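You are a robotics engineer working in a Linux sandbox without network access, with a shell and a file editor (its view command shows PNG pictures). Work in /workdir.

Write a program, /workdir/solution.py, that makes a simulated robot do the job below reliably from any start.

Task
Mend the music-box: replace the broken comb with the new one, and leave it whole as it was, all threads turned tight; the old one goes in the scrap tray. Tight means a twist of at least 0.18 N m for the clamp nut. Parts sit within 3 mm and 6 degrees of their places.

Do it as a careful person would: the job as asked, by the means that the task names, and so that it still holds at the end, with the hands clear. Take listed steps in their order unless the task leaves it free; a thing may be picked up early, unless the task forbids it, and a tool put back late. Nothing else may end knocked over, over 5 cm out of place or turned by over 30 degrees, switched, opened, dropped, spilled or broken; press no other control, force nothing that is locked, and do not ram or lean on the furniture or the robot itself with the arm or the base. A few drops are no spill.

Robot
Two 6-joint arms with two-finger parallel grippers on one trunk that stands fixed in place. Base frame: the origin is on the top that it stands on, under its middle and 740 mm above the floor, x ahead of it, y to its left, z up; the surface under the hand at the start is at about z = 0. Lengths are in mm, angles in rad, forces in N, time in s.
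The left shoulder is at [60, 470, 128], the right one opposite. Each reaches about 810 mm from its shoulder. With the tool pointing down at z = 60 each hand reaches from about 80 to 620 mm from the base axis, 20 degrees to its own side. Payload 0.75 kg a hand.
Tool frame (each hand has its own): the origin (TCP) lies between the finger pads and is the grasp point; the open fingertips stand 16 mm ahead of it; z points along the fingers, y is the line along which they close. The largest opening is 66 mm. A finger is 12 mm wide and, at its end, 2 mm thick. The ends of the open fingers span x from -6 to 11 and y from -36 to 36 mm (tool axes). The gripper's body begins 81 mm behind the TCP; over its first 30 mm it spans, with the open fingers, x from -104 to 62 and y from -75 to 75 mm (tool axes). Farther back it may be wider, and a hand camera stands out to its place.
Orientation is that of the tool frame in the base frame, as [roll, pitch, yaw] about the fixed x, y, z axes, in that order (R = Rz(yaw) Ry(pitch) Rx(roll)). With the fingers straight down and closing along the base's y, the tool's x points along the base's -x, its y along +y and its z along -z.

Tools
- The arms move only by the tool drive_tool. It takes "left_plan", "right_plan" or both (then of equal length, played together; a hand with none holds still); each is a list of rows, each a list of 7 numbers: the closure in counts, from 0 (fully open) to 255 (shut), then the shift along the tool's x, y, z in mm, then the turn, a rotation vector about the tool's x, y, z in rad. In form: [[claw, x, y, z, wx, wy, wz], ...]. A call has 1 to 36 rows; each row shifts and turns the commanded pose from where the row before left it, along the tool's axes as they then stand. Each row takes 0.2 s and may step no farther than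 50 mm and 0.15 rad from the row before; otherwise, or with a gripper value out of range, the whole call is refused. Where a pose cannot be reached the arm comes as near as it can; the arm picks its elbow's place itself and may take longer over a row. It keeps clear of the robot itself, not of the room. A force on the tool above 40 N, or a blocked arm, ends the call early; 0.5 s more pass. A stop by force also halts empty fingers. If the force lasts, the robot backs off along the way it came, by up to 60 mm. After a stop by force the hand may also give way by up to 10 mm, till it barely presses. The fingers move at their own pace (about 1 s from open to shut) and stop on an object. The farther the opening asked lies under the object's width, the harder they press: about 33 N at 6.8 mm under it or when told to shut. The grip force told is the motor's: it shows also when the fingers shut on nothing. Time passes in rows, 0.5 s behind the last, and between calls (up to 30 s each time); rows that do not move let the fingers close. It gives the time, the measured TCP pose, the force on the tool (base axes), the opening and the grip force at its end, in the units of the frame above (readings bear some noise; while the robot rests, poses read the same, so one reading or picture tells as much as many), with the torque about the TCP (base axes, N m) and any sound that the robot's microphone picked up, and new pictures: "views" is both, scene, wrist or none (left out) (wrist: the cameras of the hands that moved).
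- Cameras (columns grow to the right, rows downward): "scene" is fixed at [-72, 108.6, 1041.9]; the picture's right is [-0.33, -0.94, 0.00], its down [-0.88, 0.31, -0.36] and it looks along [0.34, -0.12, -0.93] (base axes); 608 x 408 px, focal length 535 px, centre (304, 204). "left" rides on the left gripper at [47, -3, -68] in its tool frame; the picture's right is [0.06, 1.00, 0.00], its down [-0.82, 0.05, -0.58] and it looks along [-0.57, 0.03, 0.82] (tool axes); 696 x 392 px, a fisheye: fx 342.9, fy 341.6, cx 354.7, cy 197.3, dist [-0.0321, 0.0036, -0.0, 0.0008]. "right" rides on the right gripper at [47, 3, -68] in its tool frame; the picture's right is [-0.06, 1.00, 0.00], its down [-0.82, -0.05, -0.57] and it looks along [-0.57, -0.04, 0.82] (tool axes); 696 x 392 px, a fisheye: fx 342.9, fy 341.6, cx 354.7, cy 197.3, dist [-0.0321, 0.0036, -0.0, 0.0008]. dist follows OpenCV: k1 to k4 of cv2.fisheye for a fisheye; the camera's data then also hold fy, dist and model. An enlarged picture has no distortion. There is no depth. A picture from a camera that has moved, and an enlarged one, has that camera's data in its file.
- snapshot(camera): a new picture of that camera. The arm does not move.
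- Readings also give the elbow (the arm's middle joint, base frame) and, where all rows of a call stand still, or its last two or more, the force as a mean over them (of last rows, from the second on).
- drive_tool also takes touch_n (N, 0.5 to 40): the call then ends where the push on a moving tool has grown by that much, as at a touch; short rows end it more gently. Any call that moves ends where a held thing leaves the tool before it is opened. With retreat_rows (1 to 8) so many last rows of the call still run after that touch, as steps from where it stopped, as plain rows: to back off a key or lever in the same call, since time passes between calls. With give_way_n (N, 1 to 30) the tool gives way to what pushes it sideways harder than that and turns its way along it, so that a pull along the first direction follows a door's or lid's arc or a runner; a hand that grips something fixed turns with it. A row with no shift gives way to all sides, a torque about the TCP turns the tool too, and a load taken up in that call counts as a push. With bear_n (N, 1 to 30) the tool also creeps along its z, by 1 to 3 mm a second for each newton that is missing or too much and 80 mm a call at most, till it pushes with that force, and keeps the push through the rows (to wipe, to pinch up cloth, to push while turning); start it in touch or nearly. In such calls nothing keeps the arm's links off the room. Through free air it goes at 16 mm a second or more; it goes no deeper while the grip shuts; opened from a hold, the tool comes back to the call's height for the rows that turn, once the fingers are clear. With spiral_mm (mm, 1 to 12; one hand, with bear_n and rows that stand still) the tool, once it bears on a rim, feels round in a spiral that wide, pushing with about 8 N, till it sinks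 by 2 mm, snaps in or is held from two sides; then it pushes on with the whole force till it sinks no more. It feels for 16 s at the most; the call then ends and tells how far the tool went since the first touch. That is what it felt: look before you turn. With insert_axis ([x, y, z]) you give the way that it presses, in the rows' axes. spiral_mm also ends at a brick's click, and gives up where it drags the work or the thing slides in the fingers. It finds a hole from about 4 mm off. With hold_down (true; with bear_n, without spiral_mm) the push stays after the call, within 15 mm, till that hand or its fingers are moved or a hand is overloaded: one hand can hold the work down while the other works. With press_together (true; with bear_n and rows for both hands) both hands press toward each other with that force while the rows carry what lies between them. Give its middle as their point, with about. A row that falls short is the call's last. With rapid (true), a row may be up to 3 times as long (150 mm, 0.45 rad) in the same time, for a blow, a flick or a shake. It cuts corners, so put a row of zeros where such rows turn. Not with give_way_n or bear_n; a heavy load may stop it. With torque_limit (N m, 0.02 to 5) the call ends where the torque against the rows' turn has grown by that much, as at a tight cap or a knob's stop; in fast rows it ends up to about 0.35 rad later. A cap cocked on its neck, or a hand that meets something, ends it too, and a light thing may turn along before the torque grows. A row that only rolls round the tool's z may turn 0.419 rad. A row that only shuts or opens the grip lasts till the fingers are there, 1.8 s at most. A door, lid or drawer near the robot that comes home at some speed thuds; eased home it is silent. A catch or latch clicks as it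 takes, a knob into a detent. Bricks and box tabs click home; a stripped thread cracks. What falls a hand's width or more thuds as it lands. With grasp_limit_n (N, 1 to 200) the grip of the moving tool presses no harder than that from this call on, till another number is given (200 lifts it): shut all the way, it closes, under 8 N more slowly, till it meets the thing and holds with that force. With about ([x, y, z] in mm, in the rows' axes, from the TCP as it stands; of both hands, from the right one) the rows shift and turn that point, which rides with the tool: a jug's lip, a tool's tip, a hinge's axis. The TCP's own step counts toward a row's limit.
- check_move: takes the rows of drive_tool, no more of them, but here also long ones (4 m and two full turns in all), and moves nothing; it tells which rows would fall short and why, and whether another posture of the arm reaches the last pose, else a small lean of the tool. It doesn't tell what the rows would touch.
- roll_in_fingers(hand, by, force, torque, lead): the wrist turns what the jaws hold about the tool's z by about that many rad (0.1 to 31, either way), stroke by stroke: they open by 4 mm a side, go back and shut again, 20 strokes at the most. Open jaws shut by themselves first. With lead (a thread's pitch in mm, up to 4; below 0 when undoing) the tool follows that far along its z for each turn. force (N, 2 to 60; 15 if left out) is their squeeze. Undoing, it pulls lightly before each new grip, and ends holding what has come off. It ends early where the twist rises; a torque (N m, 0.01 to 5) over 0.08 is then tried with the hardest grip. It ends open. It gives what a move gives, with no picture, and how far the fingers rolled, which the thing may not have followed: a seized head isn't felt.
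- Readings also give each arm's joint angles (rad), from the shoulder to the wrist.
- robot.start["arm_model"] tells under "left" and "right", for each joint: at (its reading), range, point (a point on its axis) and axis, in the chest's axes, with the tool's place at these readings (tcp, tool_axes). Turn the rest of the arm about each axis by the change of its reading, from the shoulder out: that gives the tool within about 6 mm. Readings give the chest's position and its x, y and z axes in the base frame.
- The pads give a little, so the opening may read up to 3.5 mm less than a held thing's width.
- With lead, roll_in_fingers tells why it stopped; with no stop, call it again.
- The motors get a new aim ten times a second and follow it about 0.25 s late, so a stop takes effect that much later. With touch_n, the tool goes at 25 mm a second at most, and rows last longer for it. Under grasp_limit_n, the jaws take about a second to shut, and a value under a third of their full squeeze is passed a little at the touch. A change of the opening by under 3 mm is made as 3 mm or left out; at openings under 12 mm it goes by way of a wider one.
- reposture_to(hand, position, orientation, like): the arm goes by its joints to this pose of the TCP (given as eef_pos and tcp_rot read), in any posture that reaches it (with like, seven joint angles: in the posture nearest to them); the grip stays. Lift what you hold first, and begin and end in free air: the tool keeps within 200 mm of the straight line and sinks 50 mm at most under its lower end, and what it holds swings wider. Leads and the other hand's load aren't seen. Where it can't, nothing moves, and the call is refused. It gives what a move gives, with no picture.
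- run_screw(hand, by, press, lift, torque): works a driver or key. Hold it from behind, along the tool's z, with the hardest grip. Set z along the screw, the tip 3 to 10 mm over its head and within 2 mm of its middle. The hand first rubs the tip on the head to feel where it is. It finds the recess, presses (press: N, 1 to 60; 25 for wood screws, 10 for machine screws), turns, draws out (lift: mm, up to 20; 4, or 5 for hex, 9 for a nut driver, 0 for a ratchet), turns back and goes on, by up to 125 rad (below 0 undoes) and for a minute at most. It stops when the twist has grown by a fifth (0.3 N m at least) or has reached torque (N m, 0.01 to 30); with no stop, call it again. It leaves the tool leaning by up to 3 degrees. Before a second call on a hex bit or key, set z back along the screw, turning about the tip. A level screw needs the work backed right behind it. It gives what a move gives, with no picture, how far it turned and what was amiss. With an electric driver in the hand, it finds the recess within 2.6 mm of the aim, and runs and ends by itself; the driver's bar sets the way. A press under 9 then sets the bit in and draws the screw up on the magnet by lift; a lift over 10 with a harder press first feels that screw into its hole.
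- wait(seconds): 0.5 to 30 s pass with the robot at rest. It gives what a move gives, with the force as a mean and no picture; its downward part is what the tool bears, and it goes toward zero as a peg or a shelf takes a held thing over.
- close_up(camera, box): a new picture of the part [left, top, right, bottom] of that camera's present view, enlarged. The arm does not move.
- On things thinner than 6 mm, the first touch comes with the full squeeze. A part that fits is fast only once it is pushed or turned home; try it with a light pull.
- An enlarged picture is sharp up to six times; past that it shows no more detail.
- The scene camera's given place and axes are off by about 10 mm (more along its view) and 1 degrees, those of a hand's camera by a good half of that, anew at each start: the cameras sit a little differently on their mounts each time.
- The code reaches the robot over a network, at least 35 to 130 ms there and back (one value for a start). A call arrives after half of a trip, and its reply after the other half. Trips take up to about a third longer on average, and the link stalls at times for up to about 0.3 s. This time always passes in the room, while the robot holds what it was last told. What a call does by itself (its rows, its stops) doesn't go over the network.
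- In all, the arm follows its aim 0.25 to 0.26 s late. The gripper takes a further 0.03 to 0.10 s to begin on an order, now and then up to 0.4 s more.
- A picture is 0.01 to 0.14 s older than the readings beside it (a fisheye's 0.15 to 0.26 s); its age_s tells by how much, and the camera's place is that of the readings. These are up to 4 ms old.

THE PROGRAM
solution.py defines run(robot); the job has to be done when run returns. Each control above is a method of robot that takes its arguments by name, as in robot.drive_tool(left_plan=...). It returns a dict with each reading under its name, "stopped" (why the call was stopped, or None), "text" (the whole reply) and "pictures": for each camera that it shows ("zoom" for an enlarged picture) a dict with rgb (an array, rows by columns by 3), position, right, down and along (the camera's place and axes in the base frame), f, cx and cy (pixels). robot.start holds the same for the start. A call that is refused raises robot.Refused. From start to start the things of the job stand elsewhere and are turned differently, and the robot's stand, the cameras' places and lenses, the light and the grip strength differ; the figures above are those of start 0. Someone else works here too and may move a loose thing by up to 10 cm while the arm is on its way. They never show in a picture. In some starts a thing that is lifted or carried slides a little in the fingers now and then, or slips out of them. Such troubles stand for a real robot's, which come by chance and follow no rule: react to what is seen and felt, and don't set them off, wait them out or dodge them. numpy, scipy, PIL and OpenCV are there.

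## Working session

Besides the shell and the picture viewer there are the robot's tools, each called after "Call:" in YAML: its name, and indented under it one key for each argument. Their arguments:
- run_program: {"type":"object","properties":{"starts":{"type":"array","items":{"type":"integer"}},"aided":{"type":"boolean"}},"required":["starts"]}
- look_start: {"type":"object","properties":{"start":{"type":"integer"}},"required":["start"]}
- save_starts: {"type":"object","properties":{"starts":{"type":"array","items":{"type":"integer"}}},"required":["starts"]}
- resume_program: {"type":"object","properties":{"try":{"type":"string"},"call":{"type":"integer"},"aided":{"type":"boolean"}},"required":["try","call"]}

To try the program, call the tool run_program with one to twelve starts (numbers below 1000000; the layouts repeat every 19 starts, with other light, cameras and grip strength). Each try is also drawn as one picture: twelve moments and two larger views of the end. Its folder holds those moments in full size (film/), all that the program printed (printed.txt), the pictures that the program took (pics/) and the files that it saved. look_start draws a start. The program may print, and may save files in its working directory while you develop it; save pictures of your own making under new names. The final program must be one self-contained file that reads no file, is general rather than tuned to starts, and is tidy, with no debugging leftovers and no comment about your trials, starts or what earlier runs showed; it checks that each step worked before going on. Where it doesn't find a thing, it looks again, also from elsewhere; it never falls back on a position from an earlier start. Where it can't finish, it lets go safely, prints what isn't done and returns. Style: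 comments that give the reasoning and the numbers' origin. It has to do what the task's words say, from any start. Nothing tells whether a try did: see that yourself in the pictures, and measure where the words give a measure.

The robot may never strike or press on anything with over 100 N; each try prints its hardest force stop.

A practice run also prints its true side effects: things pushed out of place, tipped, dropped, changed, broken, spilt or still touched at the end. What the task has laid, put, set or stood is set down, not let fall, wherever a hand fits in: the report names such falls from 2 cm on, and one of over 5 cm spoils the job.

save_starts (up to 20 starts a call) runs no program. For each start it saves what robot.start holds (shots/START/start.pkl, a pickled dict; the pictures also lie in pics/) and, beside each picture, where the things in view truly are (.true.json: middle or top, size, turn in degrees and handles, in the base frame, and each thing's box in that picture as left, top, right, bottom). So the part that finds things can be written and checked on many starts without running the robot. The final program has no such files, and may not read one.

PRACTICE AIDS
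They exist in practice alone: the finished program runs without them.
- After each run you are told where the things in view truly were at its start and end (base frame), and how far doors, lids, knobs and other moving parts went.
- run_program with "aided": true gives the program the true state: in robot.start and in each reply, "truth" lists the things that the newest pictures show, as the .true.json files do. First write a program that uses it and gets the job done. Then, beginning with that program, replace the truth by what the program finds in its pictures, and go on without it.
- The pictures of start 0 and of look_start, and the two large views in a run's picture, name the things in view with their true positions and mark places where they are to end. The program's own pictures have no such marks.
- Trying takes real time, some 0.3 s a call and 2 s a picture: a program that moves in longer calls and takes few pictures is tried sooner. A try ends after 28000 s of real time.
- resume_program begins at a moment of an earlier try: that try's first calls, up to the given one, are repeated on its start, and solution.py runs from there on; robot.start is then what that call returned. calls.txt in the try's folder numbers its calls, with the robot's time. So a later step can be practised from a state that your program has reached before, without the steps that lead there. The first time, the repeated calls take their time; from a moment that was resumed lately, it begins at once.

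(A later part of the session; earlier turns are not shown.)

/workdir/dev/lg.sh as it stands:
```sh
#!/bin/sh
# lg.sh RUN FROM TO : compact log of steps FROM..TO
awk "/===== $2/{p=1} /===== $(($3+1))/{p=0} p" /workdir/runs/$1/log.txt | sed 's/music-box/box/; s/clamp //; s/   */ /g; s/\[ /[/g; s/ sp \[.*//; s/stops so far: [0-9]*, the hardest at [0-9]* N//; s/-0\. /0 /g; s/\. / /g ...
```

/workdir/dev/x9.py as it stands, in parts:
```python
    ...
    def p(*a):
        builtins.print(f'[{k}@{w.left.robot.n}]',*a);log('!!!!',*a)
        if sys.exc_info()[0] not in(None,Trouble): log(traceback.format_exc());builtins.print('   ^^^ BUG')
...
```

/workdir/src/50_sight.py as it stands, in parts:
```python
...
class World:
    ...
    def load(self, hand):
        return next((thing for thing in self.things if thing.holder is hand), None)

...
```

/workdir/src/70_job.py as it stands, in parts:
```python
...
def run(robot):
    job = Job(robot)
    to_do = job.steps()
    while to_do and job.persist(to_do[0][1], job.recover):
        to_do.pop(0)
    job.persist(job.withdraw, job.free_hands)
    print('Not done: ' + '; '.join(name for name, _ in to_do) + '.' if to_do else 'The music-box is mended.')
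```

```bash
cd /workdir && cat runs/039_start26/printed.txt | head; sh dev/lg.sh 039_start26 7 7 | head -120
```

```text
[7@510] Trouble: the right nut does not catch on its thread.
[8@728] DONE
===== 7 tighten the right nut
 #72 t=589 see r box 0.84 n=522 d [9 -1.4 -0.9 0.3 0 0.2] tcp [104.1 -35.7 199.3]
 #72 t=589 part r right nut 0.86 n=110 [52 -0.4 -33.8 0 0 0 ]
 #73 t=592 see r box 0.79 n=297 d [-0.7 -1.2 0.9 0.2 0.1 -0.4] tcp [94.3 -38.2 91.5]
 #73 t=592 part r right nut 0.91 n=118 [52.1 -0.5 -33.8 0 0 0 ]
 #74 t=596 see r box 0.66 n=185 d [-0.4 -0.1 -0.2 0.2 0 -0.1] tcp [92.3 -38 61.3]
 #74 t=596 part r right nut 0.91 n=118 [52.1 -0.5 -33.8 0 0 0 ]
 #75 t=601 see r box 0.65 n=176 d [0 0.2 -0.2 0.1 0 -0.1] tcp [91.9 -34.6 59.3]
 #75 t=601 part r right nut 0.91 n=118 [52.1 -0.5 -33.8 0 0 0 ]
 #76 t=605 see r box 0.67 n=183 d [0.1 -0.2 0 0 -0.1 0.1] tcp [94.1 -36.9 62.3]
 #76 t=605 part r right nut 0.91 n=118 [52.1 -0.5 -33.8 0 0 0 ]
 down right nut [0.27 -0.56 0.9 0.28 -0.06 -0.23] F [-0.7 -2.3 3.4] T [-0.35 0 -0.02] z 45.8
 #77 t=611 held r right nut 0.90 n=117 [0.7 0.1 0.6 0.4 0.7 0 ] gap 23.6
 #78 t=614 held r right nut 0.91 n=118 [0.7 0.1 0.7 0.3 0.7 0 ] gap 23.6
 #79 t=620 held r right nut 0.90 n=117 [0.8 0.1 0.5 0.4 0.7 0 ] gap 23.6
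 #80 t=623 held r right nut 0.89 n=115 [0.8 0.1 0.5 0.2 0.7 0 ] gap 23.6
 #80 t=623 see r box 0.90 n=398 d [0.6 0.1 0.2 -0.3 0 0.3] tcp [49.1 -40 120.2]
 holes right nut [6.7 -3.32 40.26] F [-3.7 -11.8 -2.4] T [0.27 -0.19 0.01] z 120.2
 #81 t=627 held r right nut 0.84 n=107 [0.7 0.1 0.7 0.4 0.9 0 ] gap 23.6
 #81 t=627 see r box 0.82 n=328 d [-0.2 -0.5 0.2 0.1 0 -0.1] tcp [38.9 -37.9 95.4]
 holes right nut [-3.01 -1.21 15.6 ] F [-0.9 -2.3 2.1] T [0.07 0.03 0.01] z 95.4
 #82 t=631 held r right nut 0.81 n=102 [0.7 0.1 0.6 0.4 1.2 0 ] gap 23.6
 #82 t=631 see r box 0.83 n=282 d [-0.2 0.1 0 0 0.1 -0.1] tcp [43.5 -34.2 87.6]
 holes right nut [1.75 2.63 7.72] F [0.7 -0.7 2.1] T [-0.16 0 0.03] z 87.6
 #83 t=635 held r right nut 0.79 n=100 [0.7 0.1 0.7 0.2 0.9 0 ] gap 23.6
 #83 t=635 see r box 0.83 n=328 d [0.2 0 -0.2 0 0 0.2] tcp [42.2 -37.2 92.2]
 holes right nut [0.44 -0.57 12.39] F [1.6 3.9 0.9] T [-0.28 0.02 0.02] z 92.2
 [412 drive_tool] stopped in row 11 (right hand): TOUCH; CP now lies on the row's line, as far along as the tool got
 #84 t=640 held r right nut 0.79 n=99 [2.2 0 0 -0.5 -1.1 0 ] gap 23.6
 #84 t=640 see r box 0.83 n=307 d [0.6 0.2 0.2 0 0.1 0.1] tcp [42.6 -37.1 87.2]
 touch right nut [0.82 0.27 6.59] F [2.2 6.3 0.7] T [-0.28 0.05 0.03] z 87.2
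 pull box [1.1] F [-2.7 -8.3 -2.7] T [0.3 -0.15 0.05] z 88.0
 pull box [2.1] F [-2 -9.2 -2.5] T [0.29 -0.18 0.02] z 89.0
 pull box [3.9] F [-1.2 -5.1 -2.1] T [0.23 -0.16 0.01] z 90.8
 #85 t=649 held r right nut 0.85 n=109 [2.2 0.1 -0.1 0 -0.7 0 ] gap 23.6
 #85 t=649 see r box 0.87 n=334 d [-0.1 -0.1 -0.1 0.1 -0.1 0 ] tcp [43.8 -36.6 94.1]
 holes right nut [2.27 -0.18 13.5 ] F [0.8 1 -3.1] T [0.19 0.01 0 ] z 94.1
 #86 t=653 held r right nut 0.84 n=108 [2.2 0.1 -0.1 0.1 -0.5 0 ] gap 23.6
 #86 t=653 see r box 0.84 n=331 d [0.1 0.1 -0.1 0 0 -0.1] tcp [42.8 -37.7 97.3]
 holes right nut [0.94 -0.89 16.69] F [-0.6 -5.1 -1.2] T [-0.24 0.04 0.01] z 97.3
 #87 t=657 held r right nut 0.88 n=113 [2.2 0.1 0 -0.1 -0.7 0 ] gap 23.6
 #87 t=657 see r box 0.86 n=337 d [-0.1 -0.3 0 0.1 -0.1 0.2] tcp [41.4 -36.9 95.5]
 holes right nut [-0.56 0.04 14.99] F [-1.7 -7.3 0.2] T [-0.13 -0.02 0.02] z 95.5
 [430 drive_tool] stopped in row 13 (right hand): TOUCH; CP now lies on the row's line, as far along as the tool got
 #88 t=662 held r right nut 0.82 n=104 [2.2 0.1 0 -0.3 -0.6 0 ] gap 23.6
 #88 t=662 see r box 0.83 n=315 d [0 0.2 0 0 0 -0.1] tcp [40.6 -37.3 88.1]
 touch right nut [-1.32 0.86 7.55] F [-1.4 -6.5 -1.8] T [0.27 -0.2 0.09] z 88.1
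 pull box [0.] F [1 4.7 0.5] T [0.01 0.12 -0.04] z 88.1
 pull box [-0.3] F [1.6 6.3 -1.5] T [0.32 -0.01 0.01] z 87.8
 pull box [0.] F [-0.4 -2.1 -4.4] T [0.28 -0.03 0 ] z 88.1
 pull box [1.3] F [-2.2 -5.7 -3.8] T [0.29 -0.08 0.02] z 89.4
 pull box [3.1] F [-0.4 -4.4 -5.3] T [0.34 -0.06 0.04] z 91.2
 pull box [5.3] F [0.4 0 -4.2] T [0.29 -0.06 0.04] z 93.4
 #89 t=675 held r right nut 0.88 n=114 [2.2 0.1 0 -0.1 -0.9 0 ] gap 23.6
 #89 t=675 see r box 0.86 n=335 d [0.2 0.1 0 -0.1 0 0.1] tcp [42.4 -37.7 99.2]
 holes right nut [0.74 1.61 18.61] F [1.1 1 -4.1] T [0.12 0.08 -0.03] z 99.2
 #90 t=679 held r right nut 0.86 n=111 [2.2 0.1 -0.1 0.1 -0.6 0 ] gap 23.6
 #90 t=679 see r box 0.88 n=347 d [0.2 0.1 0 0 0 -0.1] tcp [40.2 -39.1 97.9]
 holes right nut [-1.93 0.33 17.34] F [2.2 7.2 0.4] T [-0.27 -0.02 0 ] z 97.9
 #91 t=683 held r right nut 0.85 n=109 [2.2 0.1 -0.1 0 -0.4 0 ] gap 23.6
 #91 t=683 see r box 0.85 n=335 d [-0.2 0 -0.1 0 0 0 ] tcp [41.5 -38.7 97.5]
 holes right nut [-0.43 0.71 16.93] F [-1 -1.9 0.8] T [-0.2 -0.03 0 ] z 97.5
 #92 t=687 held r right nut 0.85 n=109 [2.2 0.1 -0.1 -0.1 -0.5 0 ] gap 23.6
 #92 t=687 see r box 0.87 n=331 d [0 0.1 0 0 0 0.1] tcp [41.9 -40.3 93.7]
 holes right nut [-0.04 -0.9 13.16] F [1.7 1.9 2.4] T [-0.19 0.14 0 ] z 93.7
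 [454 drive_tool] stopped in row 12 (right hand): TOUCH; CP now lies on the row's line, as far along as the tool got
 #93 t=691 held r right nut 0.79 n=100 [2.2 0.1 -0.1 0 -0.6 0 ] gap 23.6
 #93 t=691 see r box 0.84 n=318 d [-0.1 0 0 0 0 -0.1] tcp [41 -40.5 88.1]
 touch right nut [-1.08 -2.37 7.55] F [2.7 8.2 2.5] T [-0.15 -0.12 0 ] z 88.1
 pull box [0.] F [1.3 5.9 -0.1] T [0.31 -0.03 -0.01] z 87.9
 pull box [-0.1] F [1 3.3 -1.7] T [0.32 -0.05 0 ] z 87.8
 pull box [0.4] F [-1.2 -5.8 -4.4] T [0.34 0 0.01] z 88.3
 pull box [3.4] F [-1.1 -5.5 -3.4] T [0.31 -0.06 0.04] z 91.3
 pull box [4.9] F [-0.7 -5 -5.1] T [0.3 -0.08 0.02] z 92.8
 #94 t=703 held r right nut 0.84 n=108 [2.2 0.1 -0.1 -0.3 -0.5 0 ] gap 23.6
 #94 t=703 see r box 0.86 n=335 d [0.2 0 0.1 -0.1 0 0 ] tcp [43.1 -40.5 99 ]
 holes right nut [1.5 -2.25 18.33] F [-0.7 -0.4 -4.1] T [0.09 -0.04 -0.04] z 99.0
 #95 t=708 held r right nut 0.86 n=110 [2.2 0.1 0 0.1 -0.5 0 ] gap 23.6
 #95 t=708 see r box 0.86 n=338 d [0 0.2 -0.4 0.2 0 0 ] tcp [42.2 -37.7 96 ]
 holes right nut [0.03 0.49 15.45] F [3.2 7.3 1.8] T [-0.32 0.12 0.02] z 96.0
 #96 t=712 held r right nut 0.84 n=108 [2.2 0.1 -0.1 -0.2 -0.7 0 ] gap 23.6
 #96 t=712 see r box 0.85 n=334 d [0.1 -0.2 0.1 -0.1 0 0.1] tcp [40.9 -39.1 98 ]
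 holes right nut [-1.14 -0.93 17.35] F [0.1 -0.1 2.3] T [-0.24 0.2 0 ] z 98.0
 #97 t=716 held r right nut 0.85 n=109 [2.2 0.1 0 0.2 -0.6 0 ] gap 23.6
 #97 t=716 see r box 0.84 n=327 d [-0.1 -0.1 0.2 0.1 0 -0.1] tcp [41.4 -39.1 93.6]
 holes right nut [-0.71 -0.99 13.06] F [0.3 1.6 3.9] T [-0.32 0 0.03] z 93.6
 #98 t=720 held r right nut 0.84 n=108 [2.2 0.1 0 0 -0.4 0 ] gap 23.6
 #98 t=720 see r box 0.83 n=320 d [-0.1 0 0 0 0 0 ] tcp [42 -38.7 90.9]
 holes right nut [0.15 -0.38 10.43] F [1.2 3.2 2.1] T [-0.33 -0.02 -0.01] z 90.9
 [480 drive_tool] stopped in row 8 (right hand): TOUCH; CP now lies on the row's line, as far along as the tool got
 #99 t=724 held r right nut 0.82 n=105 [2.2 0.1 -0.1 -0.1 -0.6 0 ] gap 23.6
 #99 t=724 see r box 0.82 n=307 d [0 0.1 -0.1 0 0 0 ] tcp [42.9 -38.2 88.8]
 touch right nut [1.2 0.1 8.24] F [-3.3 -11.6 -2.2] T [0.37 0.02 -0.06] z 88.8
 #100 t=726 held r right nut 0.87 n=112 [2.2 0.1 -0.1 -0.3 -0.8 0 ] gap 23.6
 #100 t=726 see r box 0.83 n=321 d [0 -0.1 0.3 0 0 0.1] tcp [42.5 -38.3 94.1]
 holes right nut [-0.24 -0.01 13.51] F [-1.5 -3.7 -2.8] T [0.3 -0.01 0.01] z 94.1
 [486 drive_tool] stopped in row 8 (right hand): TOUCH; CP now lies on the row's line, as far along as the tool got
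 #101 t=729 held r right nut 0.84 n=107 [2.2 0.1 -0.1 -0.1 -0.3 0 ] gap 23.6
 #101 t=729 see r box 0.85 n=333 d [0.2 0 0 -0.1 0 0 ] tcp [41.7 -38.4 93.7]
 touch right nut [-0.01 -0.02 13.11] F [-0.4 -1.6 -1.6] T [0.33 0 -0.01] z 93.7
 #102 t=731 held r right nut 0.88 n=114 [2.2 0.1 -0.1 0 -0.4 0 ] gap 23.6
 #102 t=731 see r box 0.85 n=329 d [0 0.1 -0.1 0 -0.1 0 ] tcp [44.2 -37.9 95.9]
 holes right nut [3.99 0.47 15.37] F [0.3 -2.1 -5.4] T [0.34 0 -0.02] z 95.9
 #103 t=736 held r right nut 0.86 n=111 [2.2 0.1 -0.1 -0.1 -0.5 0 ] gap 23.6
 #103 t=736 see r box 0.85 n=334 d [0 0 -0.1 0.2 0.1 0 ] tcp [39.7 -36 95.6]
 holes right nut [-1.01 2.13 14.98] F [0.3 1.7 -0.8] T [0.1 0.09 -0.03] z 95.6
 #104 t=740 held r right nut 0.86 n=110 [2.2 0.1 -0.1 -0.2 -0.5 0 ] gap 23.6
 #104 t=740 see r box 0.86 n=335 d [0.1 -0.1 0.1 -0.2 0 0 ] tcp [39.9 -39.3 93.9]
 holes right nut [-0.9 -1.1 13.3] F [2.9 7.9 0.6] T [-0.35 -0.04 -0.01] z 93.9
 #105 t=744 held r right nut 0.84 n=107 [2.2 0.1 -0.1 -0.2 -0.5 0 ] gap 23.6
 #105 t=744 see r box 0.86 n=337 d [0.1 0.2 0.3 0 0 0 ] tcp [39.8 -39.3 96.3]
 holes right nut [-1.01 -1.09 15.7 ] F [1.2 3.4 1.5] T [-0.25 0.1 0 ] z 96.3
 #106 t=748 held r right nut 0.84 n=108 [2.2 0.1 -0.1 -0.2 -0.6 0 ] gap 23.6
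 #106 t=748 see r box 0.86 n=331 d [-0.5 -0.3 -0.1 0.2 0 0 ] tcp [40 -36.9 93.2]
 holes right nut [-0.85 1.41 12.58] F [1 3.7 2.4] T [-0.33 0.01 0 ] z 93.2
 #107 t=752 held r right nut 0.87 n=112 [2.2 0.1 -0.1 -0.2 -0.7 0 ] gap 23.6
 #107 t=752 see r box 0.86 n=335 d [0.1 0 -0.1 0 0 0 ] tcp [40.2 -37.6 94.8]
 holes right nut [-0.5 0.55 14.2 ] F [-0.2 0.4 2.5] T [-0.27 0.19 -0.05] z 94.8
 [507 drive_tool] stopped in row 13 (right hand): TOUCH; CP now lies on the row's line, as far along as the tool got
 #108 t=757 held r right nut 0.82 n=105 [2.2 0.1 -0.1 0 -0.8 0 ] gap 23.6
```

```bash
cd /workdir && sh dev/lg.sh 039_start26 7 7 | sed -n '121,230p' | grep -E 'touch|pull|!!!|set down|down|stroke|held' | cut -c1-120 | head -60; for s in 21 22 26 28 29 30 35 37; do echo $s; grep -E '^  touch|pull box' runs/039_start$s/log.txt | awk '/touch/{printf "\n  %s", $0; next}{printf " P"}' | sed 's/F \[.*\] z//; s/   */ /g' | tail -n +2 | cut -c1-90; echo; done
```

```text
 touch right nut [0.29 -0.83 7.89] F [-2.9 -10.2 -2.2] T [0.29 -0.18 0.04] z 88.5
!!!! Trouble: the right nut does not catch on its thread.
 set down right nut [0.21] F [0 -1.4 -0.6] T [0.33 0.01 -0.02] z 20.8
 down right nut [-0.31 -0.47 0.66 -0.02 0.04 0 ] F [0.1 1.4 4.6] T [-0.29 0.11 -0.08] z 19.8
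 #115 t=804 held r right nut 0.91 n=118 [-0.3 0.1 2.1 0.1 0.5 0 ] gap 23.6
 #116 t=808 held r right nut 0.89 n=116 [-0.3 0 2.1 0.1 0.6 0 ] gap 23.6
 #117 t=813 held r right nut 0.89 n=115 [-0.3 0.1 2.1 0.1 0.9 0 ] gap 23.6
 #118 t=818 held r right nut 0.77 n=96 [-0.3 0 2.1 0 1 0 ] gap 23.6
 #119 t=822 held r right nut 0.79 n=100 [-0.3 0 2.1 -0.2 1.1 0 ] gap 23.6
 #120 t=826 held r right nut 0.79 n=100 [-0.3 0.1 2.1 0 0.9 0 ] gap 23.6
 #121 t=830 held r right nut 0.79 n=99 [-0.3 0 1.8 -0.5 1.1 0 ] gap 23.6
 touch right nut [0.36 -0.09 5.67] F [0.4 4.1 0.5] T [-0.41 0.04 0.01] z 84.4
 pull box [0.] F [-3.8 -12.4 -5.5] T [0.42 -0.25 0.04] z 84.2
 pull box [0.] F [-2.4 -6.5 -7.4] T [0.42 -0.2 0.03] z 84.2
 pull box [0.1] F [-4 -10.8 -10.8] T [0.41 -0.28 0.03] z 84.3
 pull box [0.1] F [-2 -8.5 -14.9] T [0.42 -0.27 0.04] z 84.3
 stroke right nut [-4.59 5.08 23.6 ] F [1.3 3 0.3] T [-0.15 -0.02 -0.04] z 81.5
 stroke right nut [-4.59 4.35 23.9 ] F [-1.9 -5.9 0.5] T [0.43 -0.14 0.01] z 81.1
 stroke right nut [-4.58 3.62 24.2 ] F [1.2 6 1.6] T [-0.15 -0.08 0.03] z 81.4
 stroke right nut [-4.58 2.89 23.9 ] F [1.9 5.3 2.1] T [-0.14 0.05 -0.02] z 81.8
 stroke right nut [-4.58 2.16 23.6 ] F [-0.9 -5.1 0.7] T [0.42 -0.2 -0.01] z 81.0
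 stroke right nut [-4.59 1.43 23.6 ] F [0.2 2.4 0.4] T [0.12 -0.16 0.03] z 80.5
 stroke right nut [-4.58 0.7 24.2 ] F [-2.1 -6.6 -0.5] T [0.46 -0.28 0.06] z 79.7
 stroke right nut [-4.57 -0.03 23.9 ] F [-0.3 -0.4 0.8] T [-0.24 0.04 0.09] z 79.3
 stroke right nut [-0.26 -0.07 23.9 ] F [-1.7 -4.8 -0.2] T [0.24 -0.2 -0.11] z 79.4
 down right nut [-0.56 0.1 -0.6 -0.06 0.12 0.08] F [0.4 0.5 4.6] T [-0.32 0.03 0.02] z 81.1
 stroke right nut [-0.4 -0.06 23.6 ] F [-1.5 -6.2 -2.6] T [0.35 -0.31 -0.07] z 80.4
21
 touch right nut [-0.06 0.16 5.55] 86.3
 touch left nut [-0.31 0.1 6.02] 85.7

22
 touch right nut [-0.16 -1.24 7.59] 87.2
 touch right nut [0.1 0.42 5.54] 85.2
 touch left nut [0.16 0.2 5.8 ] 87.5

26
 touch right nut [0.82 0.27 6.59] 87.2
 touch right nut [-1.32 0.86 7.55] 88.1
 touch right nut [-1.08 -2.37 7.55] 88.1
 touch right nut [1.2 0.1 8.24] 88.8
 touch right nut [-0.01 -0.02 13.11] 93.7
 touch right nut [ 0.29 -0.83 7.89] 88.5
 touch right nut [ 0.36 -0.09 5.67] 84.4
 touch left nut [ 0.13 -0.18 6.13] 88.5

28
 touch right nut [0.04 0.53 5.16] 86.0
 touch left nut [-0.06 1.11 5.38] 85.4

29
 touch right nut [ 0.69 -0.12 5.64] 87.1
 touch left nut [-0.27 -0.23 6.19] 86.5

30
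 touch right nut [0.25 0.85 5.63] 85.1
 touch left nut [ 0.73 -0.45 8.1 ] 88.3
 touch left nut [-0.11 0.28 5.75] 86.3

35
 touch right nut [ 0.67 -0.66 6.78] 92.9
 touch left nut [-0.46 0.46 5.97] 86.9

37
 touch right nut [0.15 0.51 6.06] 85.7
 touch left nut [-0.25 1.33 14.88] 94.3
 touch left nut [1.04 1.35 8.24] 87.7
 touch left nut [ 1. -1.68 10.09] 89.6
 touch left nut [-0.59 -0.25 5.91] 85.7
```

```bash
cd /workdir && sh dev/lg.sh 039_start33 4 4 | cut -c1-150 | head -75; cat runs/039_start34/printed.txt
```

```text
===== 4 put the broken comb in the scrap tray
 #38 t=399 see l box 0.85 n=424 d [-7.4 -11.6 0.4 -0.4 0.9 1.2] tcp [-125.3 -46.8 186.3]
 #38 t=399 part l broken comb 0.69 n=64 [0 -0.1 -0.2 0.2 0 0.2]
 #39 t=403 see l box 0.78 n=306 d [0.7 3.3 -0.7 -0.3 -0.3 0.5] tcp [-67 -33.1 108.4]
 #39 t=403 part l broken comb 0.84 n=78 [0 0.3 -0.4 -0.1 0 0.4]
 #40 t=407 see l box 0.73 n=299 d [0.5 -0.1 -0.3 0 0.1 0.3] tcp [-68.1 -36.5 80.5]
 #40 t=407 part l broken comb 0.79 n=69 [0 0.3 -0.4 0 0.2 0.4]
 #41 t=411 see l box 0.72 n=291 d [-0.3 0 0.1 -0.1 0 0 ] tcp [-68.2 -36.3 76 ]
 #41 t=411 part l broken comb 0.82 n=71 [0 0.3 -0.3 0.2 0.2 0.4]
 #42 t=414 see l box 0.75 n=223 d [0.3 -0.2 -0.1 0.1 -0.2 0.2] tcp [-67.2 -34.8 62.5]
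 #42 t=414 part l broken comb 0.77 n=61 [0 0.3 -0.2 -0.2 -0.1 0.4]
 nestle broken comb [4.79 1.4 -3.34 -0.21 -0.47 -0.1 ] F [-0.1 -0.2 3.8] T [0.24 0.18 0.01] z 62.5
 #43 t=418 see l box 0.62 n=173 d [-0.3 0.2 -0.4 -0.2 -0.1 -0.2] tcp [-61.1 -36.9 60.6]
 #43 t=418 part l broken comb 0.82 n=53 [0.1 0.4 0.4 0.3 0.7 0.3]
 nestle broken comb [-1.41 -1.01 -1.61 0.04 0.3 -0.33] F [-3.6 21.1 -1.1] T [-0.24 -0.22 0.05] z 60.6
 #44 t=421 see l box 0.65 n=175 d [0.3 0.2 0.3 0 0 0 ] tcp [-61.1 -36.2 59.7]
 #44 t=421 part l broken comb 0.72 n=54 [0.1 0.3 0.2 -1.9 0.9 -0.1]
 nestle broken comb [-1.6 -0.6 -0.76 0.14 -0.2 -0.72] F [1.6 -16.1 3 ] T [0.31 -0.09 0.08] z 59.7
 #45 t=424 held l broken comb 0.70 n=64 [-0.5 -0.1 -0.2 0.8 -0.3 -1.4] gap 25.0
 #46 t=428 held l broken comb 0.65 n=61 [-0.3 0 -0.3 1.2 -0.6 -1.3] gap 25.0
 #47 t=432 held l broken comb 0.87 n=94 [-0.2 -0.3 0.5 0.8 -3.8 -1.2] gap 25.0
 [274 drive_tool] stopped in row 4 (left hand): the force on the tool passed its limit at 40 N (the readings are from after the stop); CP is now the m
!!!! Trouble: the broken comb has slipped out of the left hand.
 #48 t=440 see l box 0.65 n=235 d [14 -4.7 -0.4 0.8 0 0.4] tcp [-54.1 -9.8 186.6]
 #48 fallen l broken comb | 0.73 p0 [213 -98 58.] h-77 t10 | 0.73 p0 [213 -98 58.] h-77 t10 | 0.73 p0 [213 -98 58.] h-77 t10
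 #49 t=444 see l box 0.60 n=157 d [0.4 -0.1 -0.2 0.1 -0.1 0.1] tcp [-41.8 -6.8 180.4]
 #49 fallen l broken comb | 0.73 p0 [212 -98 58.] h-77 t10 | 0.72 p0 [212 -98 58.] h-77 t10 | 0.54 p0 [213 -109 35.] h-76 t4
 #50 t=459 see r box 0.90 n=412 d [8.7 1.7 3 0.5 1.1 1.4] tcp [-47.5 -14.6 202.5]
 #50 t=459 part r broken comb 0.77 n=99 [3.6 5.7 16 -4.3 9.7 -9.6]
 #51 t=463 see r box 0.85 n=354 d [-0.8 1.7 0.5 -0.1 0.1 -0.7] tcp [-65 -15.6 131.8]
 #51 t=463 part r broken comb 0.73 n=84 [3.4 6 17 -4.1 9.8 -9.7]
 #52 t=467 see r box 0.79 n=274 d [-0.4 0.6 -0.2 0.1 0 -0.3] tcp [-63.8 -16.9 104.2]
 #52 t=467 part r broken comb 0.77 n=88 [3.2 6.2 17.5 -3.7 9.9 -9.8]
 #53 t=470 see r box 0.71 n=227 d [-0.1 0.3 0.2 0.1 0 -0.1] tcp [-63.5 -16.1 92.4]
 #53 t=470 part r broken comb 0.67 n=62 [3.6 6 17.1 -4.4 9.5 -9.6]
 nestle broken comb [6.68 0.27 -3.61 -0.58 0.5 0.08] F [0.9 1.4 4.9] T [-0.27 0 0.12] z 92.4
 #54 t=474 see r box 0.70 n=216 d [-0.1 0.2 -0.2 0 0 -0.1] tcp [-57 -15.8 89.4]
 #54 t=474 part r broken comb 0.68 n=65 [3.5 6.1 17.1 -4.7 9.5 -9.5]
 nestle broken comb [-0.15 1.84 -1.9 -0.77 0.42 0.29] F [3.5 15.1 -0.9] T [-0.31 0.02 0.1 ] z 89.4
 #55 t=477 see r box 0.69 n=233 d [0 0.6 0.2 -0.1 0 0.1] tcp [-56.8 -16.1 89.4]
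 #55 t=477 part r broken comb 0.68 n=65 [3.4 6.2 17.2 -3.6 10.1 -9.7]
 nestle broken comb [-0.38 1.73 -1.5 1.12 -0.47 -0.57] F [-0.4 0.3 1.4] T [0.36 -0.1 0.11] z 89.4
 #56 t=481 see r box 0.68 n=233 d [0.4 0.3 -0.5 -0.1 0.1 -0.2] tcp [-56.9 -16.7 88.8]
 #56 t=481 part r broken comb 0.70 n=65 [3.1 6.3 17.3 -4.9 10 -9.3]
 nestle broken comb [-0.79 0.95 -0.64 -1.55 0.7 0.2 ] F [5.7 15.8 0.5] T [-0.21 0.18 0.14] z 88.8
 #57 t=484 held r broken comb 0.77 n=66 [-0.3 -0.2 -0.4 -1.4 0.7 0.8] gap 24.5
 #58 t=487 held r broken comb 0.78 n=73 [-0.2 -0.1 0.1 -0.8 -1.7 1.1] gap 24.5
 #59 t=489 held r broken comb 0.76 n=72 [-0.1 -0.1 0 -0.5 -2.1 1.1] gap 24.5
 [317 drive_tool] stopped in row 5 (right hand): the held thing left the tool; CP is now the measured one
!!!! Trouble: the broken comb has slipped out of the right hand.
 #60 t=495 see r box 0.69 n=203 d [-3.3 7.4 -0.7 -0.6 -0.2 -2.8] tcp [-29.1 8.6 200.3]
 #60 fallen r broken comb | 0.72 p0 [205 -100 53.] h-77 t11 | 0.70 p0 [205 -100 52.] h-77 t10 | 0.70 p0 [205 -100 53.] h-77 t11
 #61 t=499 see r box 0.65 n=171 d [-0.9 0.5 -1 -0.2 -0.2 -0.4] tcp [-19 1.7 159.9]
 #61 fallen r broken comb | 0.69 p0 [205 -101 52.] h-77 t11 | 0.69 p0 [205 -101 52.] h-77 t11 | 0.69 p0 [205 -101 52.] h-77 t11
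 [327 drive_tool] left hand out of reach, approached as far as the arm can: row 14 (row 14: joint 5 at its end (1 is at the shoulder); short by 14.0 m
 #62 t=510 see l box 0.80 n=275 d [-9.2 -3.2 -1.8 -0.2 0.9 -1.5] tcp [-103.4 19.1 241.9]
 #62 t=510 part l broken comb 0.68 n=54 [6.2 8.9 10.9 10.2 4.7 -13.7]
 [330 drive_tool] left hand out of reach, approached as far as the arm can: row 2 (row 2: joint 5 at its end (1 is at the shoulder); short by 23.0 mm 
 #63 t=513 see l box 0.79 n=274 d [0.1 0.4 -0.3 -0.1 0 0.1] tcp [-102.3 19.4 237.4]
 #63 t=513 part l broken comb 0.73 n=58 [6.1 9.1 11.1 10.6 4.8 -13.6]
 [333 drive_tool] left hand out of reach, approached as far as the arm can: row 2 (row 2: joint 5 at its end (1 is at the shoulder); short by 25.0 mm 
 #64 t=515 see l box 0.77 n=275 d [-0.3 0.1 -0.2 0.1 0.1 0 ] tcp [-101.6 17.1 237.8]
 #64 t=515 part l broken comb 0.62 n=55 [6.1 9 11.1 10.5 4.8 -13.5]
 [336 drive_tool] left hand out of reach, approached as far as the arm can: row 2 (row 2: joint 5 at its end (1 is at the shoulder); short by 23.0 mm 
 #65 t=517 see l box 0.78 n=286 d [0.3 -0.1 0.1 -0.1 0 0 ] tcp [-100.1 15.6 239.1]
 #65 t=517 part l broken comb 0.73 n=66 [6 9 11.1 10.2 4.8 -13.6]
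 [339 drive_tool] left hand out of reach, approached as far as the arm can: row 2 (row 2: joint 5 at its end (1 is at the shoulder); short by 21.0 mm 
 #66 t=519 see l box 0.80 n=292 d [0.1 0.4 0 0.1 -0.1 0 ] tcp [-99.6 14.4 238.9]
 #66 t=519 part l broken comb 0.75 n=68 [6.2 9.1 11 10.3 4.7 -13.5]
 [342 drive_tool] left hand out of reach, approached as far as the arm can: row 2 (row 2: joint 5 at its end (1 is at the shoulder); short by 20.0 mm 
 #67 t=521 see l box 0.79 n=305 d [0.1 -0.1 0.2 0 0 0 ] tcp [-97.6 11.7 233.6]
 #67 t=521 part l broken comb 0.77 n=79 [6.3 9.1 10.7 10.4 4.6 -13.5]
 [345 drive_tool] left hand out of reach, approached as far as the arm can: row 2 (row 2: joint 5 at its end (1 is at the shoulder); short by 19.0 mm 
 #68 t=524 see l box 0.79 n=310 d [0.1 0 -0.2 -0.1 0.1 -0.1] tcp [-97.1 9.4 234 ]
 #68 t=524 part l broken comb 0.74 n=80 [6.6 9.1 10.3 10.4 4.4 -13.5]
[5@264] Trouble: the new comb is out of the right hand's reach.
[5@266] Trouble: there is no room to put the new comb down.
[5@268] Trouble: there is no room to put the new comb down.
[5@270] Trouble: there is no room to put the new comb down.
[5@270] Trouble: there is no room to put the new comb down.
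[5@270] Trouble: there is no room to put the new comb down.
[5@270] Trouble: there is no room to put the new comb down.
[5@270] Trouble: there is no room to put the new comb down.
[5@270] GAVE UP
```

```bash
cd /workdir && for r in runs/039_start* runs/029_start* runs/030_start*; do echo "$r: $(awk '/===== 4/{p=1} /===== 5/{p=0} p' $r/log.txt | grep -E 'held . broken|!!!!' | head -5 | sed -E 's/.*held (.) broken comb ([0-9.]+) n=[0-9]+ \[ *([^ ]+) +([^ ]+) +([^ ]+) +([^ ]+) +([^ ]+) +([^] ]+) *\] gap (.*)/\1(\6,\7,\8)/; s/!!!! Trouble: the broken comb has slipped.*/SLIP/' | tr '\n' ' ' | cut -c1-150)"; done; cat dev/plan.py; python - <<'P'
import pickle
s=pickle.load(open('/workdir/shots/0/start.pkl','rb'));print(s['arm_model']['left']['range'])
P
```

```text
runs/039_start21: l(-1.1,-0.1,-0.1) l(-1.,-0.4,-0.1) l(-0.2,-0.9,-0.2) l(-0.7,-1.2,-0.1) l(-0.7,-1.3,-0.1) 
runs/039_start22: r(0.1,-0.5,0.5) r(-0.2,-0.6,0.3) r(0.,-0.9,0.4) !!!! Trouble: the left arm was stopped on its way. l(0.2,-0.8,1.4) 
runs/039_start26: l(-0.8,-0.4,-0.1) l(-0.7,-0.6,-0.2) l(-0.7,-0.7,-0.2) l(-0.8,-1.1,-0.1) l(-0.7,-1.2,-0.1) 
runs/039_start28: l(-3.6,0.4,-0.8) l(-3.6,-0.,-0.8) l(-3.8,-0.8,-0.7) l(-4.3,-1.,-0.8) l(-4.1,-1.2,-0.8) 
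runs/039_start29: l(0.8,-0.2,-1.5) l(0.9,-2.4,-1.1) l(3.8,-5.1,0.7) SLIP l(0.3,-0.2,-1.1) 
runs/039_start30: l(-1.9,-0.2,-0.8) l(-3.2,-0.4,-0.8) l(-3.,-0.8,-0.8) l(-2.9,-1.,-0.8) l(-2.8,-1.1,-0.8) 
runs/039_start33: l(0.8,-0.3,-1.4) l(1.2,-0.6,-1.3) l(0.8,-3.8,-1.2) SLIP r(-1.4,0.7,0.8) 
runs/039_start34: l(0.3,0.2,-0.5) l(0.,-0.1,-0.6) l(0.4,-0.5,-0.6) l(0.1,-1.1,-0.6) l(0.8,-1.3,-0.6) 
runs/039_start35: l(-3.4,0.7,-0.5) l(-3.4,-0.,-0.5) l(-3.,-2.7,-0.) l(-3.1,-3.3,0.1) l(-3.,-3.4,0.1) 
runs/039_start37: l(-0.1,-0.2,-1.) l(-0.2,-0.6,-1.1) l(0.4,-1.6,0.2) l(0.6,-1.7,0.7) l(1.4,-1.7,0.8) 
runs/029_start1: l(0.,-0.,-2.1) l(-0.2,-0.4,-2.) l(0.,-0.6,-1.9) l(0.2,-0.9,-1.9) l(0.3,-1.1,-1.8) 
runs/029_start10: l(-0.3,-0.3,-1.3) l(-0.2,-0.5,-1.3) l(0.2,-3.5,-0.6) l(0.1,-4.4,-0.8) l(0.3,-4.7,-0.8) 
runs/029_start11: l(0.1,-0.3,-0.2) l(0.6,-0.4,-0.1) l(-0.2,-1.,-0.1) l(-0.1,-1.3,-0.) l(0.5,-1.5,-0.) 
runs/029_start12: l(0.4,-0.1,-0.9) l(0.3,-0.3,-0.8) l(0.6,-0.5,-0.7) l(-0.1,-0.7,-0.7) l(0.5,-0.8,-0.7) 
runs/029_start17: l(-0.3,0.3,-2.2) l(0.2,-0.8,-1.8) l(0.4,-2.9,-1.8) l(0.2,-3.6,-1.8) l(0.3,-3.9,-1.7) 
runs/029_start2: 
runs/029_start5: l(-1.8,-0.4,-1.) l(-1.7,-0.7,-1.) l(-1.7,-1.1,-1.) l(-1.1,-1.5,-0.9) l(-0.8,-1.8,-1.) 
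runs/029_start6: l(-1.,-0.2,-0.7) l(-0.,-0.7,-0.7) SLIP l(-5.7,0.8,-0.3) l(-5.5,0.4,-0.3) 
runs/029_start7: l(0.3,-0.4,-0.6) l(0.3,-0.5,-0.6) l(0.6,-0.6,-0.6) l(0.8,-0.9,-0.6) l(0.6,-1.,-0.6) 
runs/029_start9: l(-0.5,-0.1,-0.8) l(-1.,-0.2,-0.9) l(-1.1,-0.9,-0.8) l(-1.3,-1.3,-0.8) l(-0.6,-1.5,-0.8) 
runs/030_start1: 
runs/030_start10: 
runs/030_start12: 
runs/030_start17: 
runs/030_start6: 
exec(open('dev/dv.py').read())
import time
Job.note=lambda *a:None
class R:
    def __init__(s,k): s.start=pickle.load(open(f'/workdir/shots/{k}/start.pkl','rb'))
for k in range(19):
    r=R(k);w=Job(r);T={}
    for f in glob.glob(f'shots/{k}/pics/*.true.json'):
        d=json.load(open(f));d=d if isinstance(d,list) else d.get('things',d)
        for t in d: T.setdefault(t['name'],[t])
    if not all(n in T for n in('musical box','scrap tray','new comb')): print(k,'missing',list(T));continue
    w.box.place=true_place(T,'musical box');w.tray.place=true_place(T,'scrap tray');w.new.place=true_place(T,'new comb')
    o=[];t0=time.time()
    def S(h,g,*P): return f"{h.side[0]}{max(h.strain(p@g) for p in P):.2f}"
    SU=lambda part,onward:lambda spot,ease:any(h.strain(spot@g)<ease for p in onward for h,g in w.ways(part,[spot,p]))
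    try:
        for n in w.nuts: h,g=w.way_to_nut(n);o.append(S(h,g,n.place,w.box.place@n.rest));n.local=n.rest
        spot,h,g=w.free_spot(w.bar,w.ways_out(w.bar),SU(w.bar,[w.box.place@BAR_SEAT]));o.append(f"bar {S(h,g,w.bar.place,spot)} d{np.linalg.norm((spot-w.bar.place)[:2,3]):.0f}");w.bar.give(None,spot)
        for part,places in((w.old,[w.tray.place@flat(0,0,t,4) for t in(0,math.pi)]),(w.new,[w.box.place@COMB_SEAT])):
            op=lambda:[(*way,p) for p in places for way in w.ways(part,[part.place,p]) if w.room(part,way[1])>-1]
            if not op():
                spot,h,g=w.free_spot(part,w.ways_out(part),SU(part,places));o.append(f"RELAY {S(h,g,part.place,spot)} {spot[:2,3]} {wrap(heading_of(spot)-heading_of(part.place))*57:.0f}");part.give(None,spot)
            h,g,p=min(op(),key=lambda o:max(o[0].strain(o[2]@o[1]),o[0].strain(part.place@o[1])));o.append(part.name[:3]+' '+S(h,g,part.place,p));part.give(None,p)
        w.old.give(w.tray,flat(0,0,0,4));w.new.give(w.box,COMB_SEAT);w.bar.give(w.box,BAR_SEAT)
        for n in w.nuts:
            o.append(f'room{w.room(n,n.grips[0]):.0f}');n.lie(2);spot,h,g=w.free_spot(n,w.ways_out(n),lambda s,e:w.turner(n,s,e-.05));t=w.turner(n,spot);o.append(f'flip {h.side[0]}{t.side[0]} {spot[:2,3]} {t.roll_for(spot@n.turning_grip()):.1f}')
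    except Trouble as e: o.append(str(e))
    print(k,' | '.join(o),f'{time.time()-t0:.1f}s')
[[-3.05433, 3.05433], [-1.81514, 1.22173], [0.0, 0.0], [0.03491, 3.10669], [-3.05433, 3.05433], [-1.8326, 2.19911], [-3.05433, 3.05433]]
```

```bash
cd /workdir && python dev/plan.py | cut -d'|' -f1-7 | sed 's/| room.*//' | cut -c1-170; grep -n 'out of reach\|leant\|stopped in row.*40 N' runs/039_start*/log.txt runs/029_start*/log.txt | grep -v start33 | cut -c1-230 | head -20
```

```text
0 l0.85 | r0.74 | bar r0.76 d157 | bro l0.81 | new r0.71 
1 l0.71 | l0.83 | bar l0.72 d111 | bro l0.80 | new r0.98 
2 l0.63 | l0.85 | bar r0.97 d258 | bro l0.80 | new r0.92 
3 r0.71 | r0.70 | bar r0.77 d93 | RELAY r0.92 [130.  80.] -159 | bro l0.71 | new r0.92 
4 r0.90 | r0.68 | bar r0.71 d134 | bro l0.96 | new r0.83 
5 l0.87 | r0.78 | bar r0.80 d137 | bro l0.94 | new r0.75 
6 r0.84 | r0.69 | bar r0.70 d112 | bro l0.97 | new r0.85 
7 l0.77 | r0.85 | bar l0.79 d141 | bro l0.77 | new r0.82 
8 l0.83 | r0.81 | bar l0.85 d190 | bro l0.79 | new r0.93 
9 r0.85 | r0.75 | bar r0.76 d121 | bro l0.93 | new r0.97 
10 l0.86 | r0.81 | bar l0.88 d137 | bro l0.84 | RELAY r0.96 [ 230. -320.] 20 | new r0.92 
11 l0.86 | r0.87 | bar r0.87 d118 | bro l0.83 | new r0.85 
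12 l0.87 | r0.74 | bar l0.88 d173 | bro l0.85 | new r0.75 
13 l0.85 | r0.79 | bar l0.86 d157 | bro l0.83 | new r0.76 
14 r0.77 | r0.60 | bar r0.75 d106 | bro l0.97 | new r0.89 
15 r0.91 | r0.74 | bar l0.94 d159 | bro l0.91 | new r1.00 
16 l0.82 | r0.78 | bar r0.79 d149 | bro l0.83 | new r0.89 
17 l0.82 | r0.79 | bar r0.81 d197 | bro l0.79 | RELAY r0.86 [ 250. -280.] -40 | new r0.86 
18 l0.96 | r0.82 | bar r0.83 d113 | bro l0.93 | new r0.79 
runs/039_start22/log.txt:128:   [242 drive_tool] right hand out of reach, approached as far as the arm can: row 5 (row 5: joint 5 at its end (1 is at the shoulder); short by 10.0 mm and 0.0 rad)
runs/039_start22/log.txt:129:   [243 drive_tool] left hand out of reach, approached as far as the arm can: row 11 (row 11: the arm would meet the other arm; short by 11.0 mm and 0.017 rad) | the left wrist leant on some
runs/039_start22/log.txt:130:   [244 drive_tool] the left wrist leant on something, up to 4 N
runs/039_start22/log.txt:144:   [279 drive_tool] the left upper arm leant on something, up to 21 N
runs/039_start22/log.txt:145:   [280 wait] the left upper arm leant on something, up to 29 N
runs/039_start22/log.txt:148:   [282 drive_tool] the left upper arm leant on something, up to 25 N
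runs/029_start10/log.txt:170:   [342 drive_tool] right hand out of reach, approached as far as the arm can: row 1 (row 1: the arm would meet the robot's body; short by 11.0 mm and 0.052 rad)
runs/029_start10/log.txt:173:   [348 drive_tool] right hand out of reach, approached as far as the arm can: row 1 (row 1: the arm would meet the robot's body; short by 5.0 mm and 0.017 rad)
runs/029_start10/log.txt:189:   [386 drive_tool] right hand out of reach, approached as far as the arm can: row 1 (row 1: the arm would meet the robot's body; short by 12.0 mm and 0.035 rad)
runs/029_start10/log.txt:193:   [395 drive_tool] right hand out of reach, approached as far as the arm can: row 1 (row 1: the arm would meet the robot's body; short by 14.0 mm and 0.052 rad)
runs/029_start10/log.txt:196:   [401 drive_tool] right hand out of reach, approached as far as the arm can: row 7 (row 7: the arm would meet the robot's body; short by 3.0 mm and 0.0 rad)
runs/029_start10/log.txt:209:   [430 drive_tool] right hand out of reach, approached as far as the arm can: row 1 (row 1: the arm would meet the robot's body; short by 11.0 mm and 0.035 rad)
runs/029_start10/log.txt:214:   [442 drive_tool] right hand out of reach, approached as far as the arm can: row 4 (row 4: the arm would meet the robot's body; short by 3.0 mm and 0.0 rad)
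runs/029_start10/log.txt:227:   [471 drive_tool] right hand out of reach, approached as far as the arm can: row 1 (row 1: the arm would meet the robot's body; short by 12.0 mm and 0.035 rad)
runs/029_start10/log.txt:232:   [483 drive_tool] right hand out of reach, approached as far as the arm can: row 1 (row 1: the arm would meet the robot's body; short by 13.0 mm and 0.052 rad)
runs/029_start10/log.txt:246:   [515 drive_tool] right hand out of reach, approached as far as the arm can: row 1 (row 1: the arm would meet the robot's body; short by 13.0 mm and 0.035 rad)
runs/029_start10/log.txt:249:   [521 drive_tool] right hand out of reach, approached as far as the arm can: row 1 (row 1: the arm would meet the robot's body; short by 5.0 mm and 0.017 rad)
runs/029_start10/log.txt:266:   [562 drive_tool] right hand out of reach, approached as far as the arm can: row 1 (row 1: the arm would meet the robot's body; short by 11.0 mm and 0.052 rad)
runs/029_start6/log.txt:122:   [250 drive_tool] left hand out of reach, approached as far as the arm can: row 3 (row 3: the arm is stretched; short by 5.0 mm and 0.0 rad)
runs/029_start9/log.txt:139:   [274 drive_tool] right hand out of reach, approached as far as the arm can: row 4 (row 4: the arm would meet the robot's body; short by 10.0 mm and 0.052 rad)
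```

```bash
cd /workdir && grep -n "out of reach" runs/039_start22/calls.txt | head -3; sed -n '1,3p' runs/039_start22/calls.txt | cut -c1-300; python - <<'P'
import pickle,glob,numpy as np,math
from scipy.spatial.transform import Rotation as R
rows=[]
for f in glob.glob('/workdir/runs/039_start*/cp_*.pkl'):
    d=pickle.load(open(f,'rb'));st=d['st']
    for h in d['hands']:
        s=h['side'];p=np.array(st[s+'_eef_pos']);r=R.from_euler('xyz',st[s+'_tcp_rot']).as_matrix();q=st[s+'_joint angles']
        w=p-185*r[:,2];aw=w[:2]-h['shoulder'];dd=np.linalg.norm(aw);hh=w[2]-113
        sl=math.atan2(hh,dd);fo=math.acos(min(math.hypot(dd,hh)/606,1));fa=np.r_[aw/dd*math.cos(sl-fo),math.sin(sl-fo)]
        rows.append((dd,p[2],math.hypot(dd,hh),math.acos(fa@r[:,2]),q[5],2*fo,q[3]))
rows=np.array(rows);rows=rows[np.argsort(rows[:,2])];np.set_printoptions(precision=3,suppress=True);print(rows[::12]);print(rows[-5:])
print(h['joint_points'])
P
```

```text
1 3.6 s drive_tool
2 5.2 s drive_tool
3 6.6 s drive_tool
[[135.654  70.9   196.701   1.114   1.086   2.48    2.679]
 [307.643  55.    332.541   1.013   0.998   1.98    2.173]
 [250.823 202.    371.094   1.47    1.456   1.823   2.021]
 [396.387  78.8   424.08    1.116   1.107   1.591   1.789]
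 [296.296 243.    432.405   1.589   1.58    1.553   1.751]
 [291.599 250.8   434.765   1.599   1.592   1.541   1.738]
 [295.38  250.1   436.911   1.612   1.602   1.531   1.728]
 [297.717 251.4   439.24    1.634   1.625   1.52    1.717]
 [307.254 244.3   440.37    1.648   1.639   1.515   1.709]
 [308.562 246.9   443.676   1.639   1.63    1.499   1.695]
 [421.73  110.9   459.507   1.301   1.292   1.42    1.614]
 [285.478 319.2   484.275   1.879   1.871   1.29    1.487]
 [489.554  77.5   511.799   1.326   1.321   1.13    1.323]
 [523.621  78.4   544.666   1.406   1.401   0.908   1.101]]
[[476.405 224.4   561.071   1.756   1.754   0.775   0.969]
 [476.719 224.7   561.497   1.757   1.752   0.771   0.967]
 [558.06   98.8   583.555   1.591   1.588   0.546   0.742]
 [504.28  224.1   584.771   1.853   1.852   0.531   0.724]
 [529.    223.2   605.781   2.068   2.084   0.054   0.216]]
[[  60.1 -470.    80. ]
 [  60.1 -470.   128. ]
 [  99.7 -470.   431.3]
 [ 298.8 -470.   412.5]
 [ 398.3 -469.9  403.1]
 [ 396.8 -470.2  298.4]]
```

```bash
cd /workdir && sed -n '120,152p' runs/039_start22/log.txt | sed 's/music-box/box/; s/   */ /g; s/\[ /[/g; s/ sp \[.*//' | cut -c1-250; grep -h "leant" runs/0[23]*/log.txt | sed -E 's/.*(the [a-z]+ [a-z ]+ leant on something, up to [0-9]+ N).*/\1/' | sort | uniq -c | sort -rn | head; grep -l leant runs/*/log.txt
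```

```text
 #33 t=357 part r broken comb 0.81 n=56 [0. -0.3 0.5 -0.1 0.8 -0.6]
 nestle broken comb [-0.62 0.36 0.53 0.09 -0.11 0.31] F [-2.1 -7.5 -0.1] T [0.32 -0.15 0.04] z 58.4
 #34 t=360 held r broken comb 0.66 n=64 [0.9 0.3 0.4 0.1 -0.5 0.5] gap 24.4
 #35 t=364 held r broken comb 0.72 n=70 [1. 0.1 0.6 -0.2 -0.6 0.3] gap 24.4
 #36 t=368 held r broken comb 0.81 n=79 [1.2 0.2 0.5 0. -0.9 0.4] gap 24.4
 [235 drive_tool] stopped in row 4 (right hand): TOUCH; CP now lies on the row's line, as far along as the tool got
 set down broken comb [-0.01] F [-1.7 -5.8 -1.9] T [0.37 -0.1 0.04] z 16.5
 #37 t=389 see r broken comb 0.89 n=112 d [0.1 -0.4 0.6 0.7 -0.1 0.3] tcp [-70.6 -16.2 41.6]
 [242 drive_tool] right hand out of reach, approached as far as the arm can: row 5 (row 5: joint 5 at its end (1 is at the shoulder); short by 10.0 mm and 0.0 rad)
 [243 drive_tool] left hand out of reach, approached as far as the arm can: row 11 (row 11: the arm would meet the other arm; short by 11.0 mm and 0.017 rad) | the left wrist leant on some
 [244 drive_tool] the left wrist leant on something, up to 4 N
!!!! Trouble: the left arm was stopped on its way.
 #38 t=407 see l broken comb 0.71 n=99 d [-22.6 2.2 -0.4 1.2 -0.5 -1.1] tcp [37.8 -19.5 156.6]
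 #39 t=410 see l broken comb 0.00 n=1 d [0. 3.3 1.4 0.3 0. -0.1] tcp [69.6 -17.3 64.7]
 #40 t=414 see l broken comb 0.74 n=49 d [-93.4 -34.9 0.6 -0. 0. 3.6] tcp [-67.4 -37.7 193.8]
 #41 t=418 see l broken comb 0.85 n=110 d [2. 7.4 -0.5 0.1 0.5 -0.4] tcp [67.5 -12.5 66.6]
 #42 t=422 see l broken comb 0.84 n=98 d [0.3 0.3 -0.6 -0.2 0.2 -0.1] tcp [69.2 -18.4 30.5]
 #43 t=426 see l broken comb 0.88 n=100 d [0.2 -0.2 -0.1 0. -0. -0. ] tcp [68.9 -21.5 33.5]
 #44 t=429 see l broken comb 0.87 n=88 d [0. 0.1 0. 0.1 -0. -0.1] tcp [67. -20.7 20.1]
 nestle broken comb [4.42 -0.3 -2.88 0.09 0.19 -0.08] F [0.2 -0.2 3.9] T [0.27 -0.08 -0.05] z 20.1
 #45 t=432 see l broken comb 0.70 n=73 d [2.7 -0.4 -1.1 0.3 0.3 -0.6] tcp [62.9 -20.1 16.2]
 nestle broken comb [0.18 -0.86 0.83 0.39 -0.62 1.13] F [-1.2 6.7 3.5] T [0.14 0.05 -0.01] z 16.2
 #46 t=435 held l broken comb 0.80 n=79 [0.5 0.2 0.4 0.2 -0.8 1.4] gap 24.4
 #47 t=439 held l broken comb 0.87 n=88 [0.5 0.2 0.5 0.2 -1. 1.4] gap 24.4
 [279 drive_tool] the left upper arm leant on something, up to 21 N
 [280 wait] the left upper arm leant on something, up to 29 N
 #48 t=444 held l broken comb 0.67 n=75 [0.5 0.1 0.6 0.1 -1.3 1.4] gap 24.4
 #48 t=444 see l scrap tray 0.67 n=30 d [-4.1 0. 3.4 0.4 0.9 -0.4] tcp [-105.3 14. 87.5]
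 [282 drive_tool] the left upper arm leant on something, up to 25 N
 #49 t=447 held l broken comb 0.79 n=86 [0.4 0.1 0.7 0.1 -1.6 1.4] gap 24.4
 #49 t=447 see l scrap tray 0.79 n=44 d [0.6 0.9 0.3 0.1 0.1 -0.1] tcp [-57.6 17.7 89.7]
 #50 t=451 held l broken comb 0.88 n=95 [0.5 0.2 0.6 0.1 -1.7 1.5] gap 24.4
 #50 t=451 see l scrap tray 0.78 n=42 d [-0. -0.5 -0.5 -0.1 -0. -0.1] tcp [-50. 15.4 58.2]
      1 the left wrist leant on something, up to 4 N
      1 the left upper arm leant on something, up to 29 N
      1 the left upper arm leant on something, up to 25 N
      1 the left upper arm leant on something, up to 23 N
      1 the left upper arm leant on something, up to 21 N
      1    [243 drive_tool] left hand out of reach, approached as far as the arm can: row 11 (row 11: the arm would meet the other arm; short by 11.0 mm and 0.017 rad) | the left wrist leant on some
runs/027_start3/log.txt
runs/039_start22/log.txt
```

```bash
cd /workdir && ls runs/039_start22 runs/039_start22/film | head -40
```

```text
runs/039_start22:
calls.txt
cp_0.pkl
cp_1.pkl
cp_2.pkl
cp_3.pkl
cp_4.pkl
cp_5.pkl
cp_6.pkl
cp_7.pkl
cp_8.pkl
film
film.png
log.txt
meta.pkl
pics
printed.txt
solution.py

runs/039_start22/film:
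00_0s.png
01_26s.png
02_60s.png
03_101s.png
04_146s.png
05_211s.png
06_340s.png
07_479s.png
08_625s.png
09_732s.png
10_861s.png
11_962s.png
```

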